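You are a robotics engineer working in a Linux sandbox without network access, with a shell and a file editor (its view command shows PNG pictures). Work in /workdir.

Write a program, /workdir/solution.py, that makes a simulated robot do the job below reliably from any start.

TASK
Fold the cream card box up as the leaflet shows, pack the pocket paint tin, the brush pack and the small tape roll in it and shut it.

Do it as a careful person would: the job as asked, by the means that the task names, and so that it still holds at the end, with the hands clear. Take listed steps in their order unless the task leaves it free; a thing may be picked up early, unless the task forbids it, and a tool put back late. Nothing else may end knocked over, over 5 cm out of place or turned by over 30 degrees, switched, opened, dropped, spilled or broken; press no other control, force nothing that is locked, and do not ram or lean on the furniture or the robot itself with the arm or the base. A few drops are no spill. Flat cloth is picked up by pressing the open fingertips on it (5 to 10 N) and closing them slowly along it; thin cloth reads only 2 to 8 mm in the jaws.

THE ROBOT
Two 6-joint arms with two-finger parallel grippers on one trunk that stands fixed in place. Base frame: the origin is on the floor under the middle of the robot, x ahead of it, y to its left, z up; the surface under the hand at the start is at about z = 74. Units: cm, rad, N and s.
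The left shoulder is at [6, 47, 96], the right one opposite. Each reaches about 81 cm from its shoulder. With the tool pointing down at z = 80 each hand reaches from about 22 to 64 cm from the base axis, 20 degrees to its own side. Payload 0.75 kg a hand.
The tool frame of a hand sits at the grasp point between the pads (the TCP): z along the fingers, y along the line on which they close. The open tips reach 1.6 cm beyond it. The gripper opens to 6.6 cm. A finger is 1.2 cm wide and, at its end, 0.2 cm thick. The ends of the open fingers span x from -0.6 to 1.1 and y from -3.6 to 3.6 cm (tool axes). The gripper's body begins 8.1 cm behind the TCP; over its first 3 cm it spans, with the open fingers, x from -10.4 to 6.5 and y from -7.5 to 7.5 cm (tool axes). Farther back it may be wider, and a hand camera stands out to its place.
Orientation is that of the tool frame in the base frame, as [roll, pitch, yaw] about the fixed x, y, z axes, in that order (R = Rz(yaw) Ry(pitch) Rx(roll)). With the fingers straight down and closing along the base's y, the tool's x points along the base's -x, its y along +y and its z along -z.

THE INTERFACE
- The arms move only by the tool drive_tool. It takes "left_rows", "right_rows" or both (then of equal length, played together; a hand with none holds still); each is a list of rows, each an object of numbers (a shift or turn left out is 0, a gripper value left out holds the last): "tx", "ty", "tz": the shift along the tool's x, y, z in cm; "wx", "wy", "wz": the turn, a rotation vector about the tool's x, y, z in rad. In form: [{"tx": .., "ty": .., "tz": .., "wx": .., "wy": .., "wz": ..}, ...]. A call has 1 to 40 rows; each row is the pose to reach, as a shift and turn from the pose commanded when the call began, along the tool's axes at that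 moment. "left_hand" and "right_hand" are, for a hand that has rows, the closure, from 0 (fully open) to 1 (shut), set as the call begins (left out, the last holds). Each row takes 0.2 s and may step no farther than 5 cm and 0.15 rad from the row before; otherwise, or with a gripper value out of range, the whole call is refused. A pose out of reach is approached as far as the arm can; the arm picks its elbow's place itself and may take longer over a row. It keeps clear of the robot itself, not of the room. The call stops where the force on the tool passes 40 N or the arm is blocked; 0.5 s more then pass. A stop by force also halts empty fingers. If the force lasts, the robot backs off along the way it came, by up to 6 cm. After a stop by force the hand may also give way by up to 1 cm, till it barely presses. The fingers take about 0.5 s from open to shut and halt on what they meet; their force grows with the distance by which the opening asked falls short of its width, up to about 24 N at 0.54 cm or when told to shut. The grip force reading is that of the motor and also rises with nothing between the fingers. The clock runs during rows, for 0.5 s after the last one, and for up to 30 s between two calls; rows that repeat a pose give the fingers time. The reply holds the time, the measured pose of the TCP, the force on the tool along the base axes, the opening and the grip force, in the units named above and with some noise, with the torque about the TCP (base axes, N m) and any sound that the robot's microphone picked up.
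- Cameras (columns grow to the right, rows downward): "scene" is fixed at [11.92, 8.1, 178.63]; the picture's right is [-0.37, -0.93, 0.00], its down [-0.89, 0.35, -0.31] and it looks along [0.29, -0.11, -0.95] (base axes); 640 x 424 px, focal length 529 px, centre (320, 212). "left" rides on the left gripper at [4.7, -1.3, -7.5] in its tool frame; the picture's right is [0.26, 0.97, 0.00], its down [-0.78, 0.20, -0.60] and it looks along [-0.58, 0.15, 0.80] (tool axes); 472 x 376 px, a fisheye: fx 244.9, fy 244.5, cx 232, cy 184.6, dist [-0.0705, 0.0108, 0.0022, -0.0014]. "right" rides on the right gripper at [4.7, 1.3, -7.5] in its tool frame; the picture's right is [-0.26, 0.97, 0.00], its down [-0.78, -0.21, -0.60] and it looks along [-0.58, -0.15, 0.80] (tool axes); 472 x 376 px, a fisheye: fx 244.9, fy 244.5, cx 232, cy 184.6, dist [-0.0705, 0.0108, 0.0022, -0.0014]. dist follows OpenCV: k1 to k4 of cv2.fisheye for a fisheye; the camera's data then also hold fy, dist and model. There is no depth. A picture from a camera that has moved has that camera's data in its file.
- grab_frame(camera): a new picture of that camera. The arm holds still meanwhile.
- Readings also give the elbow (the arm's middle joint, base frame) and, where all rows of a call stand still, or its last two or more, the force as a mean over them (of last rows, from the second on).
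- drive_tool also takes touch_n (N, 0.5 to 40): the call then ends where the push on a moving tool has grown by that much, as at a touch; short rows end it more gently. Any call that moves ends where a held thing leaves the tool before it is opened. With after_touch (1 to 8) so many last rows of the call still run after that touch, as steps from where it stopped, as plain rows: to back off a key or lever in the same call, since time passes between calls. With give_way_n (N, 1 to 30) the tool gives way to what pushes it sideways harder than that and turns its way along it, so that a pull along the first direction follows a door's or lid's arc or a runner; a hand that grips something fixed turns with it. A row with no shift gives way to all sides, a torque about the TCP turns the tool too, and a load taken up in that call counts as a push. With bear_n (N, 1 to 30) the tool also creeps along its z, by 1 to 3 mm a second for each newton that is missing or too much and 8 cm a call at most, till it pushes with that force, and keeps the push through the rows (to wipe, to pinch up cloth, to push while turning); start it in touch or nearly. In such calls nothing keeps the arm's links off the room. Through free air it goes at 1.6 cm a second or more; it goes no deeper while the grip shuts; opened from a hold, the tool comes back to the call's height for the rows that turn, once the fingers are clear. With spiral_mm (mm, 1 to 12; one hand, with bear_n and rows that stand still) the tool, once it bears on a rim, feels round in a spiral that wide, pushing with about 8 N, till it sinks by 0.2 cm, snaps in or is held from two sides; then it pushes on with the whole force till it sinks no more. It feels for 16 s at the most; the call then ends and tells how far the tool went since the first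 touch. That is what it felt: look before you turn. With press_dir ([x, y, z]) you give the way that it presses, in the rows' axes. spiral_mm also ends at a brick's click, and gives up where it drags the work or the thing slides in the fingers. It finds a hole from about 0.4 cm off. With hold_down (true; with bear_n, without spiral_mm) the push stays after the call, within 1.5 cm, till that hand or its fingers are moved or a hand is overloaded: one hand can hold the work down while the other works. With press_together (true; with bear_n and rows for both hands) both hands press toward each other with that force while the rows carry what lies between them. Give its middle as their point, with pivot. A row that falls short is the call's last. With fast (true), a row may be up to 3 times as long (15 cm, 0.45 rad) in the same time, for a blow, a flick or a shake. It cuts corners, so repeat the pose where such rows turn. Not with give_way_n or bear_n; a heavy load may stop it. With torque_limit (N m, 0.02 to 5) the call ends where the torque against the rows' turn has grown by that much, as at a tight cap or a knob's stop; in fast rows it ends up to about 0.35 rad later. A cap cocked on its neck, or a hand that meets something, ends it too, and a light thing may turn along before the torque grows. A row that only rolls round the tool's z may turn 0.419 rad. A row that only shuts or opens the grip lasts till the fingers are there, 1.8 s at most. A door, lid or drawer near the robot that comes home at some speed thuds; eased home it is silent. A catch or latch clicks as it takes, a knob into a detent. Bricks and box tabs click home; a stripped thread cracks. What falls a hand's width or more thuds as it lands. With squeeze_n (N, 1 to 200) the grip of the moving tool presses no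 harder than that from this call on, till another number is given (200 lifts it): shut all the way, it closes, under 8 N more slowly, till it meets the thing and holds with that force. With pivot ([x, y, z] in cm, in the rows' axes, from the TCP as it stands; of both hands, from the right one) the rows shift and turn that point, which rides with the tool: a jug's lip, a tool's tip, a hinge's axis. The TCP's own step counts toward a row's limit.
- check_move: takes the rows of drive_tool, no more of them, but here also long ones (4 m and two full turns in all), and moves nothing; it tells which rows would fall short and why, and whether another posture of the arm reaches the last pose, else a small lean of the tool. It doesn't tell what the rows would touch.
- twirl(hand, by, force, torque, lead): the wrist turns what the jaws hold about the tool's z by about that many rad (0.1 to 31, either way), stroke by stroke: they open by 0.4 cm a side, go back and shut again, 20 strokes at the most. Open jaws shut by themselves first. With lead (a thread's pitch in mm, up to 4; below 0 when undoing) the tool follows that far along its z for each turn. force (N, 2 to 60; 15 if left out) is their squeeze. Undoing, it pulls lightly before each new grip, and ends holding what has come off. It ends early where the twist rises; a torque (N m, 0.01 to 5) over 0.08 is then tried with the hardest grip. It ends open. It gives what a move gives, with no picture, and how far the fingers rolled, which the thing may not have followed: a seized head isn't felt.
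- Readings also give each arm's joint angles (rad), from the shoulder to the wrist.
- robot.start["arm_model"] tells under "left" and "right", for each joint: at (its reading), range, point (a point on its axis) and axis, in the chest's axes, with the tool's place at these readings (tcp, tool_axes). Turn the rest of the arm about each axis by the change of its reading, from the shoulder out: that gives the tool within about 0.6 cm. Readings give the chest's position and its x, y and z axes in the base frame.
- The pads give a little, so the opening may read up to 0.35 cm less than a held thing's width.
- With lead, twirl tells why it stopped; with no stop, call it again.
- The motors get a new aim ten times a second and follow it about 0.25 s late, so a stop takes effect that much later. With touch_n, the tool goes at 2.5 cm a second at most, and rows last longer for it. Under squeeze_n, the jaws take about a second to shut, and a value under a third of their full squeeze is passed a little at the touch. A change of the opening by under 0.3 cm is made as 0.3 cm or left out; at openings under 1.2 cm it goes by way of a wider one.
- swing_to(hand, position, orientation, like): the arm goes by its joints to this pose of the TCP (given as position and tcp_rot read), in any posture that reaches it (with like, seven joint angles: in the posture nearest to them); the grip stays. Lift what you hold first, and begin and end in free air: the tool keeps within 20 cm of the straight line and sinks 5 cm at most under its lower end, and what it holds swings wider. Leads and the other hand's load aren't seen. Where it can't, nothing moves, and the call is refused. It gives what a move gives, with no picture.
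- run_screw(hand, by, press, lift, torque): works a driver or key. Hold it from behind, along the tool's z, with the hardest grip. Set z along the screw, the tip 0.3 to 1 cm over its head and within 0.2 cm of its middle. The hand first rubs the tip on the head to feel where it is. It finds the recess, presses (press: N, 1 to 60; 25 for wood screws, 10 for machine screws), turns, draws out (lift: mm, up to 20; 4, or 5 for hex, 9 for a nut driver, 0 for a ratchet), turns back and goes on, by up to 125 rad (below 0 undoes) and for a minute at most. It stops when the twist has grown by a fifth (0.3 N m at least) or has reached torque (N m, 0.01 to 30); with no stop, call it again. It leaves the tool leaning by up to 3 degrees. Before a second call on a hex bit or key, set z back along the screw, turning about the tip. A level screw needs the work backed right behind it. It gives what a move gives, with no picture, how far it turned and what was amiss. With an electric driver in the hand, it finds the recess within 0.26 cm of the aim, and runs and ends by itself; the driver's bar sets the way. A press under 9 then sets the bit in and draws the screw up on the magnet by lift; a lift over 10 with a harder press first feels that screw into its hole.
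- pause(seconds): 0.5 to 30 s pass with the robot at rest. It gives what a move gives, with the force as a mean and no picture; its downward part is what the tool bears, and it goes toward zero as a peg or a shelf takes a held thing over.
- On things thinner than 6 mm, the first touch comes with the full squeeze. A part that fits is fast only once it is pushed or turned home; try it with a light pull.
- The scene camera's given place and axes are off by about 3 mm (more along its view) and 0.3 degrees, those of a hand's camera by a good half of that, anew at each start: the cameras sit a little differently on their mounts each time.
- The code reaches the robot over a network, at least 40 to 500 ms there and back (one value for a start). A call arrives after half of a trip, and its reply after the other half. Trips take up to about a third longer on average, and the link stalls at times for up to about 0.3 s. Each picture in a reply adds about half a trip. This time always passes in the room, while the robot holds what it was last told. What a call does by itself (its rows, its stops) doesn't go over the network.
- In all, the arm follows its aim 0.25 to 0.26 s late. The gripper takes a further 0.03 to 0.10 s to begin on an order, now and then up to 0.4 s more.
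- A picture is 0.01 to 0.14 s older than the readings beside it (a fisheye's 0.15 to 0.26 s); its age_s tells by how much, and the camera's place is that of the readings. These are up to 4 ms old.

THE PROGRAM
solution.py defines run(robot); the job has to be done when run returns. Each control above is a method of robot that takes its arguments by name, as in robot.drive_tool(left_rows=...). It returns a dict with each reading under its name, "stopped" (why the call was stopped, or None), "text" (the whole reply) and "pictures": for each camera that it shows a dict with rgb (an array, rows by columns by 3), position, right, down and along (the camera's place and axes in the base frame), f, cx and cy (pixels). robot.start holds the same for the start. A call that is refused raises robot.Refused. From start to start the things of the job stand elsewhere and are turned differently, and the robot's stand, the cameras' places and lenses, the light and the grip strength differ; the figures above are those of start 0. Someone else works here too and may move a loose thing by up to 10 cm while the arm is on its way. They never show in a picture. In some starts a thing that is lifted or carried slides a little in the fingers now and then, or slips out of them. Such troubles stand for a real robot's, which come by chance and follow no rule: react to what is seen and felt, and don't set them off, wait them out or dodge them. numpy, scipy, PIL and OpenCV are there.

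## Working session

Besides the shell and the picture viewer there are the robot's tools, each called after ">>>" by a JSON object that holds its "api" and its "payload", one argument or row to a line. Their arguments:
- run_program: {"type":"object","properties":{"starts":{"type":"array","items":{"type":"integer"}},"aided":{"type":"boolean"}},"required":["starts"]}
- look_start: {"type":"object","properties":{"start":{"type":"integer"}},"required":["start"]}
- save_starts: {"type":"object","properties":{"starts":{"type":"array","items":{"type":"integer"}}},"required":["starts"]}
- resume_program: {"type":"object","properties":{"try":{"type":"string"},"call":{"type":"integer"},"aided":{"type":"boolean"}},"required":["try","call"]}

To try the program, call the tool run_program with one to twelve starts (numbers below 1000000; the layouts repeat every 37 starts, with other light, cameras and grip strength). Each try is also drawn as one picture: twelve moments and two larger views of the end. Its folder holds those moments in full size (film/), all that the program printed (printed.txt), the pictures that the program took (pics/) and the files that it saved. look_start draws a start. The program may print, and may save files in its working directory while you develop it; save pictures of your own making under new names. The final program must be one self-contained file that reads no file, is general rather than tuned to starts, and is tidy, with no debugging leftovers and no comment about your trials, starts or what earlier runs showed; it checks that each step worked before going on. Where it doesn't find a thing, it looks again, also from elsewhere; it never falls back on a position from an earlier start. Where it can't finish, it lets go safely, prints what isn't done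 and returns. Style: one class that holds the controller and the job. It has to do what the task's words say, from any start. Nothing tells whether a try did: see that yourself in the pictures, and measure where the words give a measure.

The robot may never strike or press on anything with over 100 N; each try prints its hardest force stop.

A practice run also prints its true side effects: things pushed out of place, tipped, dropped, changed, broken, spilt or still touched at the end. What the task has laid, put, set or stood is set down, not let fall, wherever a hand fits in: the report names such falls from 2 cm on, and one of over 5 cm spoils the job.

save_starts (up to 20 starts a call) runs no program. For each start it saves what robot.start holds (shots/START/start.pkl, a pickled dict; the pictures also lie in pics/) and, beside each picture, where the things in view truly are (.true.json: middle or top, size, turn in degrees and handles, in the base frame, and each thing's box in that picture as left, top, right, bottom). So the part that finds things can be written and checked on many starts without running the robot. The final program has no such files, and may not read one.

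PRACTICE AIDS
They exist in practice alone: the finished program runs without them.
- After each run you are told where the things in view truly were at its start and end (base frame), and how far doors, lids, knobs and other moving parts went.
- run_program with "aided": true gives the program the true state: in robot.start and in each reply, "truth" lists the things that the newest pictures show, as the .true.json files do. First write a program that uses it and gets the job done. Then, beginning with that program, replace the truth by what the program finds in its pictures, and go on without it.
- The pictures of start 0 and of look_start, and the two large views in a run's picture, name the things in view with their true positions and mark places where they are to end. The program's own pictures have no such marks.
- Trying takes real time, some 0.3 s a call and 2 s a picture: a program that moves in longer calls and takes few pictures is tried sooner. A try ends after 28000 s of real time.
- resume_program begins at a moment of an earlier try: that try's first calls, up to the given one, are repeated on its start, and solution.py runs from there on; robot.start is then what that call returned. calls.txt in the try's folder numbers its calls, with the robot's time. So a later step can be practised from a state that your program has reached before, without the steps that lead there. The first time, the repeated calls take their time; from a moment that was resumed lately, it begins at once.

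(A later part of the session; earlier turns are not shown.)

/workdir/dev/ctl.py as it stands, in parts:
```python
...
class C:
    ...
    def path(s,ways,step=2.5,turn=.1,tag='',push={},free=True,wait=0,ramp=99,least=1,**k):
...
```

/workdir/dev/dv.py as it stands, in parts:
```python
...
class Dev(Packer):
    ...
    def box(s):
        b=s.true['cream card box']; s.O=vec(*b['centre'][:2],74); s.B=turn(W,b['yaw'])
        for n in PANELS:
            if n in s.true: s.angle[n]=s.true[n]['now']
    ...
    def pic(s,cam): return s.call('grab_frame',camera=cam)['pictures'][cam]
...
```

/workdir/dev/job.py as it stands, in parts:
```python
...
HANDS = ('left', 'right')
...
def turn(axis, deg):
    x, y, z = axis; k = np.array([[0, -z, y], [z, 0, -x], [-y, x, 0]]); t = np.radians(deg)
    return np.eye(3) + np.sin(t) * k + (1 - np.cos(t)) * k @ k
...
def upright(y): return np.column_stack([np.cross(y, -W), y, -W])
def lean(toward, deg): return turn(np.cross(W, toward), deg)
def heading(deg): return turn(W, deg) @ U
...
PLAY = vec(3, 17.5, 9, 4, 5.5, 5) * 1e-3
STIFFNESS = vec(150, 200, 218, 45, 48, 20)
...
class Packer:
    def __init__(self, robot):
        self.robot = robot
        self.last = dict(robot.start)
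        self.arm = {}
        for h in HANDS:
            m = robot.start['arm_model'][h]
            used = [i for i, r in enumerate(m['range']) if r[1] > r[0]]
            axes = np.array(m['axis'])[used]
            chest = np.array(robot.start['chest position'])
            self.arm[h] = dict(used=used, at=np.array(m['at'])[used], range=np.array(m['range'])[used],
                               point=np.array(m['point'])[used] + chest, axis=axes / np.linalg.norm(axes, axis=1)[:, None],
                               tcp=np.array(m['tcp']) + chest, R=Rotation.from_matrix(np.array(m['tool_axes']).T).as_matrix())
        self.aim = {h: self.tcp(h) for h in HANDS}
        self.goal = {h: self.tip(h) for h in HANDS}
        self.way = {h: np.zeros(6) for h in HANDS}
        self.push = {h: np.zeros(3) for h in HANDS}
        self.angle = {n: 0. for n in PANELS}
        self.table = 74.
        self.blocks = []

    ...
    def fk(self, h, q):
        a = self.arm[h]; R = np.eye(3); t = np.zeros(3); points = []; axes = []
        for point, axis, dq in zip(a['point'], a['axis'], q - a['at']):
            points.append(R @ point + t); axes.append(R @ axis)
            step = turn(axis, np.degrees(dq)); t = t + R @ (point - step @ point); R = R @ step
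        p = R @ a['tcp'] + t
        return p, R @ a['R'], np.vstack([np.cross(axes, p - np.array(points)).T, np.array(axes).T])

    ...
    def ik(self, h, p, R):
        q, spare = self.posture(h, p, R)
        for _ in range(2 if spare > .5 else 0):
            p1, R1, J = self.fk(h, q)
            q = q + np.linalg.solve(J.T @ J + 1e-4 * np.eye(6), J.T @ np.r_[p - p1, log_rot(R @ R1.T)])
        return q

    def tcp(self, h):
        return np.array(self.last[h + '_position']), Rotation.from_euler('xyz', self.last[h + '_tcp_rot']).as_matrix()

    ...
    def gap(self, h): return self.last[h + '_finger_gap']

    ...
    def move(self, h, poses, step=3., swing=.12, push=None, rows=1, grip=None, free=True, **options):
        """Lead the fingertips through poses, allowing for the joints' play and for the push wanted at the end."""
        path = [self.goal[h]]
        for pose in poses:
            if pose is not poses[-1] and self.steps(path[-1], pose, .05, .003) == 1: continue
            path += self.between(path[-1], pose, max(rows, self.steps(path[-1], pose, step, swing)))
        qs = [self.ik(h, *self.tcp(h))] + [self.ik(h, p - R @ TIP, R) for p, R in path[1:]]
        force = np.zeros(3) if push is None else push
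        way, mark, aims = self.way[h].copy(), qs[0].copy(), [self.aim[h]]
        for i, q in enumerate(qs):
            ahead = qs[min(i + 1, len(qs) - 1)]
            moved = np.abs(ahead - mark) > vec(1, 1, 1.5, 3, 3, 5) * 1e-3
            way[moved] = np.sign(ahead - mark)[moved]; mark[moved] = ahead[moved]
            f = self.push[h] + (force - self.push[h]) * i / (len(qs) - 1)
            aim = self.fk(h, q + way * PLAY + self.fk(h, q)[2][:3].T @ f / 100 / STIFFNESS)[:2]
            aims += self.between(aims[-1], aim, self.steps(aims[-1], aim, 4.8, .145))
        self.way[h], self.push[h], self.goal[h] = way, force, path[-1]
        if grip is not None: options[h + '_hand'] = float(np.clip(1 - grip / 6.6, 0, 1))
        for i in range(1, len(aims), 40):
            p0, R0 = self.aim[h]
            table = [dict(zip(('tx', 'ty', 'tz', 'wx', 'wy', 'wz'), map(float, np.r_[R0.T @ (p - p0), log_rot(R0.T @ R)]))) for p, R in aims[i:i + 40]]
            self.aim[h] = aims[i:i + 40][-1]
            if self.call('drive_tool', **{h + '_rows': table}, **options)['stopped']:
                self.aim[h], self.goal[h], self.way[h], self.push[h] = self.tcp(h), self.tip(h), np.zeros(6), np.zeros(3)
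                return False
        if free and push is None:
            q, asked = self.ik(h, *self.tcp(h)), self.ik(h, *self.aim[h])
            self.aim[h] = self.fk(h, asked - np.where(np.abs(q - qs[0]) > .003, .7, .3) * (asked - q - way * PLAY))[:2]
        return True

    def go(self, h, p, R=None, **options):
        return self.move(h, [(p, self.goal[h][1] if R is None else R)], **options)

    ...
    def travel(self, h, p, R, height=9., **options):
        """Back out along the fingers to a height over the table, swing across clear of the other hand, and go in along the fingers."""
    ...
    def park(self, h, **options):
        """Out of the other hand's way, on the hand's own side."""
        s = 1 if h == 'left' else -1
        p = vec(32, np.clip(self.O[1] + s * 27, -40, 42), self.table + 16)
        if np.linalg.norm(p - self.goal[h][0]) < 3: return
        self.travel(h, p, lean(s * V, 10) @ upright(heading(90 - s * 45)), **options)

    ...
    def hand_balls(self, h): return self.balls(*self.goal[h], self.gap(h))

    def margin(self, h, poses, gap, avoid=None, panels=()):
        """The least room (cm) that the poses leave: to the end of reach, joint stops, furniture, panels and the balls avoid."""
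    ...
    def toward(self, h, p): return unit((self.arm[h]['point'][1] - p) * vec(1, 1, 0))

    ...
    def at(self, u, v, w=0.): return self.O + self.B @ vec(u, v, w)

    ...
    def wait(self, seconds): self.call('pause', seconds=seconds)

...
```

```bash
cd /workdir/dev; cat > t4.py <<'E'
from dv import *
import sys
def load(run,n):
    c=Packer.__new__(Packer); c.__dict__.update(pickle.load(open(glob.glob('/workdir/runs/%03d_*'%run)[0]+f'/st/{n}.pkl','rb'))); return c
if __name__=='__main__':
  run=int(sys.argv[1]); h=sys.argv[2]; prev=None
  for n in range(int(sys.argv[3]),int(sys.argv[4])+1):
    c=load(run,n); q=c.ik(h,*c.tcp(h)); qa=c.ik(h,*c.aim[h]); J=c.fk(h,q)[2]
    tr=-(J.T@np.r_[np.array(c.last[h+'_force'])/100,c.last[h+'_wrist_torque']])
    ff=J[:3].T@c.push[h]/100
    print(n,'dq',((q-(q if prev is None else prev))*1e3).round(),'way',c.way[h].astype(int),'Kerr',((qa-q)*STIFFNESS).round(1),'read',tr.round(1),'ff',ff.round(1)); prev=q
E
python3 t4.py 18 right 27 35; echo;  python3 t4.py 18 left 8 15; echo; python3 t4.py 18 right 92 99
```

```text
27 dq [0. 0. 0. 0. 0. 0.] way [-1 -1  1  1  1  1] Kerr [ 0.6 -1.9  0.  -0.2  0.1  0.3] read [ 0.2 -0.6  1.1  0.1  1.   0. ] ff [0. 0. 0. 0. 0. 0.]
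28 dq [ 584.  839. -828. -260. -124. -113.] way [-1  1 -1 -1 -1 -1] Kerr [-0.4  3.7 -2.5  0.  -0.3 -0.1] read [ 0.1 -1.5 -3.7 -0.1 -2.4 -0. ] ff [0. 0. 0. 0. 0. 0.]
29 dq [  1.  31. -19.   8.  -8. -20.] way [-1  1 -1  1 -1 -1] Kerr [-0.7  6.6  1.7  0.4 -0.9  0.1] read [-0.1  6.9 -3.2 -0.2 -5.   0.3] ff [0.  3.4 1.8 0.  0.2 0. ]
30 dq [ -3.  18. -38.   5.  37.  -7.] way [-1  1 -1  1  1 -1] Kerr [-4.8  3.7  5.5 -0.5 -2.1  0. ] read [-3.9  3.9 -4.4 -1.3 -4.8  0.2] ff [-3.1  2.9  0.9 -0.8 -0.2  0. ]
31 dq [ -3.  -7.  17.   1. -27.   6.] way [-1 -1  1  1 -1  1] Kerr [-4.8 -3.6  4.7 -0.6 -1.5  0.1] read [-4.4  2.6  0.2 -1.2 -1.1  0.2] ff [-3.6  1.1 -0.1 -0.9 -0.4  0. ]
32 dq [ -1.  -6. -13.  -1.  26.   7.] way [-1 -1 -1  1  1 -1] Kerr [ -5.1 -10.1   0.9  -0.6  -0.5  -0.3] read [-4.4 -5.1 -3.7 -1.3 -1.  -0.1] ff [-3.7 -0.4 -1.  -1.  -0.5  0. ]
33 dq [ -6.  -2. -32.   9.  47. -23.] way [-1 -1 -1  1  1 -1] Kerr [ -6.7 -10.6   0.7  -0.6  -0.3  -0.3] read [-6.4 -5.7 -4.5 -2.  -1.3 -0.1] ff [-3.3  1.2 -0.  -0.9 -0.4  0. ]
34 dq [-36. -19.  11. -20.  -6.  -8.] way [-1 -1  1  1  1 -1] Kerr [-1.2 -6.8  2.3  0.3 -0.  -0.2] read [-0.3  0.2  3.5 -0.   2.5 -0. ] ff [-3.3  1.2 -0.1 -0.9 -0.4  0. ]
35 dq [ 63. -11.  57.  -7. -53.  59.] way [ 1 -1  1 -1 -1  1] Kerr [ 0.2 -4.9  2.9  0.  -0.3  0. ] read [-0.3  0.4  3.7  0.1  2.5  0.1] ff [0. 0. 0. 0. 0. 0.]

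8 dq [0. 0. 0. 0. 0. 0.] way [ 1  1 -1  1 -1  1] Kerr [ 0.5  3.3 -2.1  0.1 -0.4  0.1] read [-0.8 -0.8 -3.3  0.5 -2.9  0. ] ff [0. 0. 0. 0. 0. 0.]
9 dq [  1.  20.  -7.   3. -20. -21.] way [ 1  1 -1  1 -1 -1] Kerr [ 0.6  6.2  1.8 -0.3 -0.5  0. ] read [ 0.5  8.5  2.5 -0.7 -1.4 -0. ] ff [ 0.   3.6  1.9 -0.5  0.1  0. ]
10 dq [  5. -26.  51.   5. -18. -19.] way [ 1 -1  1  1 -1 -1] Kerr [3.1 1.1 5.8 0.1 0.4 0.2] read [ 4.6  6.   6.3 -0.2  3.7  0.2] ff [ 2.4  4.6  3.3 -0.3  1.2  0. ]
11 dq [ 0. -3.  3. -2.  2. 20.] way [ 1 -1  1  1 -1  1] Kerr [3.5 0.  4.5 0.5 0.5 0. ] read [5.3 2.5 4.4 0.4 3.5 0. ] ff [2.9 2.9 2.7 0.  1.4 0. ]
12 dq [ -5. -50.  42. -13.  13.   7.] way [ 1 -1  1 -1  1  1] Kerr [ 4.6 -3.5  5.2  0.8  0.7  0. ] read [5.9 1.4 4.5 0.8 4.3 0.1] ff [2.9 1.2 1.9 0.3 1.4 0. ]
13 dq [  6. -71.  83.  15. -23.   1.] way [ 1 -1  1  1 -1  1] Kerr [ 5.  -0.8  3.2  0.3  0.7  0.1] read [7.1 4.3 6.9 0.4 4.6 0.1] ff [2.6 2.7 2.6 0.  1.3 0. ]
14 dq [35. -1. -8.  3. 18. 10.] way [ 1 -1 -1  1 -1  1] Kerr [-0.2 -0.6  1.   0.2 -0.2 -0.1] read [-0.7 -0.5 -0.8  0.1 -0.4  0. ] ff [2.7 2.6 2.5 0.1 1.2 0. ]
15 dq [ -43.  112. -176.  -29.   49.   22.] way [-1  1 -1 -1  1  1] Kerr [-0.5  3.  -0.8 -0.1  0.1  0. ] read [-2.  -1.2 -3.6  0.2 -2.9  0. ] ff [0. 0. 0. 0. 0. 0.]

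92 dq [0. 0. 0. 0. 0. 0.] way [-1  1 -1 -1 -1  1] Kerr [-0.6  4.  -2.7 -0.1 -0.2  0.1] read [-0.3 -0.1 -2.7 -0.2 -1.6 -0. ] ff [0. 0. 0. 0. 0. 0.]
93 dq [  1.  42. -12.  -5. -20.  11.] way [ 1  1 -1 -1 -1  1] Kerr [ 0.   6.3 -1.3  0.1 -0.5 -0.1] read [ 0.8  3.5 -2.5  0.2 -2.4 -0. ] ff [ 0.   2.6  1.4  0.1  0.2 -0. ]
94 dq [  1.   9. -19.   3.  22.  16.] way [ 1  1 -1  1  1  1] Kerr [ 2.8  5.9 -3.9  0.6 -1.5 -0.2] read [ 3.3  3.8 -8.   0.6 -6.1 -0.1] ff [ 1.6  1.7 -0.7  0.4 -0.9  0. ]
95 dq [  7.   7. -13.   8. -19. -14.] way [ 1  1 -1  1 -1 -1] Kerr [ 1.9  3.  -2.1  0.2 -1.4 -0.2] read [ 2.2 -0.3 -7.2  0.3 -4.4 -0.1] ff [ 1.9  0.2 -1.7  0.4 -1.1  0. ]
96 dq [  3. -25. -17.   3.  50.   1.] way [ 1 -1 -1  1  1 -1] Kerr [ 3.  -6.4 -4.2  0.5 -0.8 -0.2] read [ 3.3 -5.1 -7.1  0.5 -3.  -0. ] ff [ 1.9 -1.  -2.4  0.4 -1.2  0. ]
97 dq [ 11. -26. -43.   9.  66.  -4.] way [ 1 -1 -1  1  1 -1] Kerr [ 3.2 -2.9 -2.9  0.5 -1.  -0.1] read [ 2.9 -1.5 -3.9  0.8 -2.4  0. ] ff [ 1.7  0.5 -1.4  0.4 -1.   0. ]
98 dq [  8.  -2.   2.   1. -25.  -3.] way [ 1 -1  1  1 -1 -1] Kerr [ 2.  -2.5  0.6  0.4 -0.3 -0. ] read [1.9 0.5 1.8 0.7 0.6 0.1] ff [ 1.7  0.5 -1.4  0.4 -1.   0. ]
99 dq [-31. -14.  86.  -8. -48. -25.] way [-1 -1  1 -1 -1 -1] Kerr [-0.4 -3.6  1.7 -0.2 -0.3 -0.1] read [-0.1 -0.1  3.3 -0.   1.7 -0.1] ff [0. 0. 0. 0. 0. 0.]
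```

```bash
cd /workdir/dev
python3 - <<'E'
s=open('job.py').read()
old=s[s.index("        if free and push is None:"):s.index("    def go(self")]
s=s.replace(old,"        return True\n\n")
s=s.replace("self.aim = {h: self.tcp(h) for h in HANDS}","self.aim = {h: (self.tcp(h)[0], upright(V)) for h in HANDS}")
open('job.py','w').write(s)
E
cd ..; cat > solution.py <<'E'
import sys,time; sys.path.insert(0,'/workdir/dev')
from dv import *
def run(robot):
    c=Dev(robot); c.box(); c.quiet=True; rng=np.random.default_rng(1); out=[]
    c.park('left'); c.park('right'); pics=[c.pic('scene')]
    def rec(h,kind):
        q=c.ik(h,*c.tcp(h)); qa=c.ik(h,*c.aim[h]); out.append((h,kind,q,qa,c.way[h].copy(),c.tcp(h),np.array(c.last[h+'_force']),c.gap(h)))
    for h in HANDS:
        k=0
        while k<16:
            p=c.at(rng.uniform(-12,12),rng.uniform(-16,20),rng.uniform(4,12))
            R=lean(heading(rng.uniform(0,360)),rng.uniform(0,35))@upright(turn(W,rng.uniform(-130,130)-90)@c.toward(h,p))
            if c.margin(h,[(p,R),(p-2*W,R),(p-9*R[:,2],R)],6.6,avoid=c.hand_balls(HANDS[h=='left']))<1 or p[0]-22*R[0,2]>52: continue
            k+=1
            c.travel(h,p,R,grip=[6.6,0,3.3][k%3]); rec(h,'fast')
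            c.wait(1); rec(h,'wait')
            c.go(h,p-1.5*W,step=.4); rec(h,'slow')
            pics.append(c.pic(h)|{'hand':h,'i':len(out)-1})
            if k%2: c.go(h,p,step=.4); rec(h,'up')
        c.park(h)
    pickle.dump((out,pics,c.true,robot.start),open('cal.pkl','wb'))
E
```

```text
(no output)
```

>>> {"api": "run_program", "payload": {
  "starts": [13,11],
  "aided": true
}}

```text
start 13: the program ran to its end; ended at 349 s after 150 calls; force stops 0; side effects: none; picture: runs/019_start13/film.png
truly, at the start (base frame, cm): cream card box middle [39.9, 2.0, 74.1], turned 0.0 degrees; pocket paint tin middle [62.4, -29.0, 74.8], turned -166.0 degrees; cream card box inside top [39.9, 2.2, 74.3], turned 0.0 degrees; brush pack middle [41.8, -26.2, 74.8], turned 32.0 degrees; small tape roll middle [28.0, -22.1, 74.9], turned 157.0 degrees; cream card box left side middle [28.8, 2.1, 74.1], turned to 0.0 degrees (shut 90.0, open 0.0); cream card box front wall middle [39.9, -8.6, 74.1], turned to -0.0 degrees (shut 90.0, open 0.0); cream card box back wall middle [39.9, 12.7, 74.1], turned to -0.0 degrees (shut 90.0, open 0.0); cream card box left front ear middle [28.8, -8.7, 74.1], turned to -0.0 degrees (shut 90.0, open 0.0); cream card box left back ear middle [28.8, 12.7, 74.1], turned to 0.0 degrees (shut 90.0, open 0.0); cream card box wall top middle [39.9, -11.4, 74.1], turned to -0.0 degrees (shut 90.0, open 0.0); cream card box right side middle [51.0, 2.0, 74.1], turned to 0.0 degrees (shut 90.0, open 0.0); cream card box inner wall middle [39.9, -14.1, 74.1], turned to 0.0 degrees (shut 90.0, open 0.0); cream card box right front ear middle [51.0, -8.7, 74.1], turned to -0.0 degrees (shut 90.0, open 0.0); cream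 card box right back ear middle [51.0, 12.6, 74.1], turned to 0.0 degrees (shut 90.0, open 0.0); cream card box lid middle [40.0, 22.8, 74.1], turned to 0.0 degrees (shut 90.0, open 0.0)
truly, at the end (base frame, cm): cream card box middle [39.9, 2.0, 74.1], turned 0.0 degrees; pocket paint tin middle [62.4, -29.0, 74.8], turned -166.0 degrees; cream card box inside top [39.9, 2.2, 74.3], turned 0.0 degrees; brush pack middle [41.8, -26.2, 74.8], turned 32.0 degrees; small tape roll middle [28.0, -22.1, 74.9], turned 157.0 degrees; cream card box left lid wing middle [29.9, 23.1, 74.1], turned to 0.0 degrees (shut 90.0, open 0.0); cream card box lid flap middle [40.0, 32.4, 74.1], turned to 0.0 degrees (shut 90.0, open 0.0); cream card box lid middle [40.0, 22.8, 74.1], turned to 0.0 degrees (shut 90.0, open 0.0); cream card box inner wall middle [39.9, -14.1, 74.1], turned to 0.0 degrees (shut 90.0, open 0.0); grey paint pot middle [30.5, 43.8, 75.2], turned 90.0 degrees; violet paint pot middle [37.1, 43.8, 75.2], turned 90.0 degrees; cream card box wall top middle [39.9, -11.4, 74.1], turned to -0.0 degrees (shut 90.0, open 0.0); cream card box left front ear middle [28.8, -8.7, 74.1], turned to -0.0 degrees (shut 90.0, open 0.0); cream card box left back ear middle [28.8, 12.7, 74.1], turned to 0.0 degrees (shut 90.0, open 0.0); ochre paint pot middle [43.7, 43.8, 75.2], turned 90.0 degrees; cream card box front wall middle [39.9, -8.6, 74.1], turned to -0.0 degrees (shut 90.0, open 0.0)
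truly, parts that move: cream card box left side turns from 90 (shut) to 0 (open) degrees: 0 at the start, 0 to 0 on the way, 0 at the end; cream card box front wall turns from 90 (shut) to 0 (open) degrees: -0 at the start, -0 to -0 on the way, -0 at the end; cream card box back wall turns from 90 (shut) to 0 (open) degrees: -0 at the start, -0 to -0 on the way, -0 at the end; cream card box left front ear turns from 90 (shut) to 0 (open) degrees: -0 at the start, -0 to -0 on the way, -0 at the end; cream card box left back ear turns from 90 (shut) to 0 (open) degrees: 0 at the start, 0 to 0 on the way, 0 at the end; cream card box wall top turns from 90 (shut) to 0 (open) degrees: -0 at the start, -0 to -0 on the way, -0 at the end; cream card box right side turns from 90 (shut) to 0 (open) degrees: 0 at the start, 0 to 0 on the way, 0 at the end; cream card box inner wall turns from 90 (shut) to 0 (open) degrees: 0 at the start, 0 to 0 on the way, 0 at the end

start 11: the program ran to its end; ended at 298 s after 150 calls; force stops 0; side effects: none; picture: runs/019_start11/film.png
truly, at the start (base frame, cm): cream card box middle [44.7, 10.7, 74.1], turned 8.0 degrees; pocket paint tin middle [56.7, -13.9, 74.8], turned -46.0 degrees; cream card box inside top [44.7, 10.8, 74.3], turned 8.0 degrees; brush pack middle [40.5, -15.0, 74.8], turned 128.0 degrees; small tape roll middle [31.0, -21.1, 74.9], turned 178.0 degrees; cream card box left side middle [33.7, 9.2, 74.1], turned to 0.0 degrees (shut 90.0, open 0.0); cream card box left front ear middle [35.1, -1.5, 74.1], turned to -0.0 degrees (shut 90.0, open 0.0); cream card box left back ear middle [32.3, 19.6, 74.1], turned to 0.0 degrees (shut 90.0, open 0.0); cream card box front wall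 middle [46.1, 0.1, 74.1], turned to -0.0 degrees (shut 90.0, open 0.0); cream card box back wall middle [43.2, 21.2, 74.1], turned to -0.0 degrees (shut 90.0, open 0.0); cream card box wall top middle [46.5, -2.6, 74.1], turned to -0.0 degrees (shut 90.0, open 0.0); cream card box inner wall middle [46.9, -5.4, 74.1], turned to 0.0 degrees (shut 90.0, open 0.0); cream card box right side middle [55.7, 12.2, 74.1], turned to 0.0 degrees (shut 90.0, open 0.0); cream card box left lid wing middle [31.8, 30.1, 74.1], turned to 0.0 degrees (shut 90.0, open 0.0); cream card box right front ear middle [57.1, 1.5, 74.1], turned to -0.0 degrees (shut 90.0, open 0.0); cream card box lid middle [41.9, 31.2, 74.1], turned to 0.0 degrees (shut 90.0, open 0.0)
truly, at the end (base frame, cm): cream card box middle [44.7, 10.7, 74.1], turned 8.0 degrees; pocket paint tin middle [56.7, -13.9, 74.8], turned -46.0 degrees; cream card box inside top [44.7, 10.8, 74.3], turned 8.0 degrees; brush pack middle [40.5, -15.0, 74.8], turned 128.0 degrees; small tape roll middle [31.0, -21.1, 74.9], turned 178.0 degrees; cream card box left lid wing middle [31.8, 30.1, 74.1], turned to 0.0 degrees (shut 90.0, open 0.0); cream card box lid flap middle [40.6, 40.7, 74.1], turned to 0.0 degrees (shut 90.0, open 0.0); cream card box lid middle [41.9, 31.2, 74.1], turned to 0.0 degrees (shut 90.0, open 0.0); cream card box left front ear middle [35.1, -1.5, 74.1], turned to -0.0 degrees (shut 90.0, open 0.0); grey paint pot middle [30.5, 53.8, 75.2], turned 90.0 degrees; violet paint pot middle [37.1, 53.8, 75.2], turned 90.0 degrees; cream card box inner wall middle [46.9, -5.4, 74.1], turned to 0.0 degrees (shut 90.0, open 0.0); cream card box left back ear middle [32.3, 19.6, 74.1], turned to 0.0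 degrees (shut 90.0, open 0.0); ochre paint pot middle [43.7, 53.8, 75.2], turned 90.0 degrees; cream card box wall top middle [46.5, -2.6, 74.1], turned to -0.0 degrees (shut 90.0, open 0.0); cream card box back wall middle [43.2, 21.2, 74.1], turned to -0.0 degrees (shut 90.0, open 0.0)
truly, parts that move: cream card box left side turns from 90 (shut) to 0 (open) degrees: 0 at the start, 0 to 0 on the way, 0 at the end; cream card box left front ear turns from 90 (shut) to 0 (open) degrees: -0 at the start, -0 to -0 on the way, -0 at the end; cream card box left back ear turns from 90 (shut) to 0 (open) degrees: 0 at the start, 0 to 0 on the way, 0 at the end; cream card box front wall turns from 90 (shut) to 0 (open) degrees: -0 at the start, -0 to -0 on the way, -0 at the end; cream card box back wall turns from 90 (shut) to 0 (open) degrees: -0 at the start, -0 to -0 on the way, -0 at the end; cream card box wall top turns from 90 (shut) to 0 (open) degrees: -0 at the start, -0 to -0 on the way, -0 at the end; cream card box inner wall turns from 90 (shut) to 0 (open) degrees: 0 at the start, 0 to 0 on the way, 0 at the end; cream card box right side turns from 90 (shut) to 0 (open) degrees: 0 at the start, 0 to 0 on the way, 0 at the end
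```

```bash
cd /workdir/dev; cat > t5.py <<'E'
from dv import *
for f in sorted(glob.glob('/workdir/runs/0*/cal.pkl')):
    out,pics,true,start=pickle.load(open(f,'rb'))
    for h in HANDS:
        print(f,h)
        for kind in('fast','wait','slow','up'):
            r=[(o[3]-o[2],o[4]) for o in out if o[0]==h and o[1]==kind]; e=np.array([x[0] for x in r])*1e3; w=np.array([x[1] for x in r])
            res=e-w*PLAY*1e3; print('  ',kind,'mean',res.mean(0).round(1),'sd',res.std(0).round(1))
    if '13' in f:
        for o in out:
            if o[0]=='right' and o[1]!='wait': print(o[1],o[2][1:3],((o[3]-o[2])*1e3).round()[:3],o[4][:3])
E
python3 t5.py
```

```text
/workdir/runs/019_start11/cal.pkl left
   fast mean [  1.1  -3.2  -1.   -1.7 -15.5   1.4] sd [2.5 3.5 5.3 3.1 5.9 5.4]
   wait mean [  1.   -4.   -1.7  -1.6 -14.3   1.1] sd [2.4 3.4 5.1 3.3 6.  5.8]
   slow mean [ -0.5  -3.7  -0.7  -0.  -17.6  -0.8] sd [1.2 3.3 3.1 2.3 3.9 3.4]
   up mean [  0.9 -12.1   2.2  -1.2 -16.6   1.8] sd [1.  4.9 3.6 2.7 3.4 2.7]
/workdir/runs/019_start11/cal.pkl right
   fast mean [ -1.8 -13.5  -3.    7.6 -10.   -2.3] sd [1.  3.7 6.8 4.4 3.9 3.9]
   wait mean [ -1.6 -14.4  -2.5   7.7  -8.8  -2.2] sd [1.4 2.8 6.4 4.5 4.3 4.7]
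   slow mean [ -0.2 -10.6  -6.1   4.9  -7.1  -0.1] sd [0.8 3.1 5.6 3.3 4.1 3.4]
   up mean [  0.3 -19.3  -2.8   5.2 -10.5  -1.6] sd [0.4 2.8 3.7 6.9 3.1 8.5]
/workdir/runs/019_start13/cal.pkl left
   fast mean [  0.2  -5.    4.3  -0.8 -20.    1.8] sd [2.6 7.9 6.5 4.7 5.7 6.9]
   wait mean [  0.1  -5.6   3.5  -0.3 -18.    1. ] sd [2.4 7.4 5.4 4.5 6.  6.1]
   slow mean [ -0.9  -3.6   3.   -0.7 -18.9   0.6] sd [1.4 3.7 4.3 4.8 3.6 6.4]
   up mean [  0.6  -9.5   9.1   1.1 -21.2  -0.7] sd [2.1 4.6 4.7 3.5 6.2 4. ]
/workdir/runs/019_start13/cal.pkl right
   fast mean [  0.8 -14.   -4.7   4.7  -7.7  -1.3] sd [3.  6.6 8.2 4.2 5.8 4.7]
   wait mean [  0.9 -15.1  -4.2   5.2  -6.4  -1.6] sd [2.9 6.4 9.5 4.4 6.1 4.8]
   slow mean [  1.  -11.9  -5.2   4.2  -8.6  -0.8] sd [1.8 2.8 4.9 3.6 2.4 4.2]
   up mean [  0.9 -18.   -0.2   4.5 -10.4  -0.5] sd [2.  5.6 4.3 2.5 3.2 4.1]
fast [0.74 1.21] [  2.   7. -14.] [ 1.  1. -1.]
slow [0.76 1.22] [-4.  4.  6.] [-1.  1.  1.]
up [0.75 1.2 ] [ -2. -41. -10.] [-1. -1. -1.]
fast [0.71 1.35] [ 1. 10. -8.] [-1.  1.  1.]
slow [0.74 1.35] [ 3.  4. -1.] [1. 1. 1.]
fast [0.46 1.67] [ -3. -32.   8.] [-1. -1.  1.]
slow [0.48 1.69] [2. 8. 3.] [-1.  1.  1.]
up [0.46 1.68] [  2. -27. -14.] [ 1. -1. -1.]
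fast [0.84 1.14] [  2.   3. -14.] [ 1.  1. -1.]
slow [0.87 1.14] [-1.  1.  8.] [-1.  1.  1.]
fast [0.48 1.81] [-4. 14. -9.] [-1.  1. -1.]
slow [0.51 1.83] [ 1. 10.  2.] [-1.  1.  1.]
up [0.49 1.82] [  6. -30. -10.] [ 1. -1. -1.]
fast [0.7  1.43] [-4.  2. -9.] [-1.  1. -1.]
slow [0.72 1.44] [-1.  7.  3.] [-1.  1.  1.]
fast [0.33 1.92] [ -1. -25.   7.] [-1. -1.  1.]
slow [0.36 1.94] [ 1. 11.  3.] [1. 1. 1.]
up [0.33 1.92] [ -1. -28.  -7.] [-1. -1. -1.]
fast [0.82 1.1 ] [ 5.  1. -4.] [1. 1. 1.]
slow [0.84 1.1 ] [1. 1. 9.] [1. 1. 1.]
fast [0.74 1.29] [ -2.  13. -18.] [1. 1. 1.]
slow [0.77 1.3 ] [ -3.   6. -12.] [-1.  1.  1.]
up [0.76 1.28] [ -2. -36. -17.] [-1. -1. -1.]
fast [0.56 1.5 ] [ -3. -35.  13.] [-1. -1.  1.]
slow [0.58 1.52] [-1.  5.  9.] [-1.  1.  1.]
fast [0.79 1.04] [ -4.   5. -12.] [-1.  1. -1.]
slow [0.81 1.06] [-3.  3.  9.] [-1.  1.  1.]
up [0.8  1.03] [ -0. -42.  -3.] [-1. -1. -1.]
fast [0.57 1.59] [  6. -15.   6.] [-1.  1.  1.]
slow [0.58 1.6 ] [3. 4. 5.] [1. 1. 1.]
fast [0.71 1.34] [ 1. -0. -3.] [-1.  1. -1.]
slow [0.73 1.36] [4. 8. 1.] [1. 1. 1.]
up [0.72 1.34] [  0. -40.  -5.] [ 1. -1. -1.]
fast [0.7  1.33] [-2.  4. -3.] [-1.  1. -1.]
slow [0.72 1.35] [4. 6. 5.] [1. 1. 1.]
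fast [0.75 1.19] [-3.  1.  1.] [-1.  1.  1.]
slow [0.77 1.2 ] [-1.  7.  4.] [-1.  1.  1.]
up [0.76 1.18] [  5. -39.  -8.] [ 1. -1. -1.]
fast [0.81 1.14] [-3. -1.  3.] [-1.  1.  1.]
slow [0.83 1.15] [-1.  5.  6.] [-1.  1.  1.]
```

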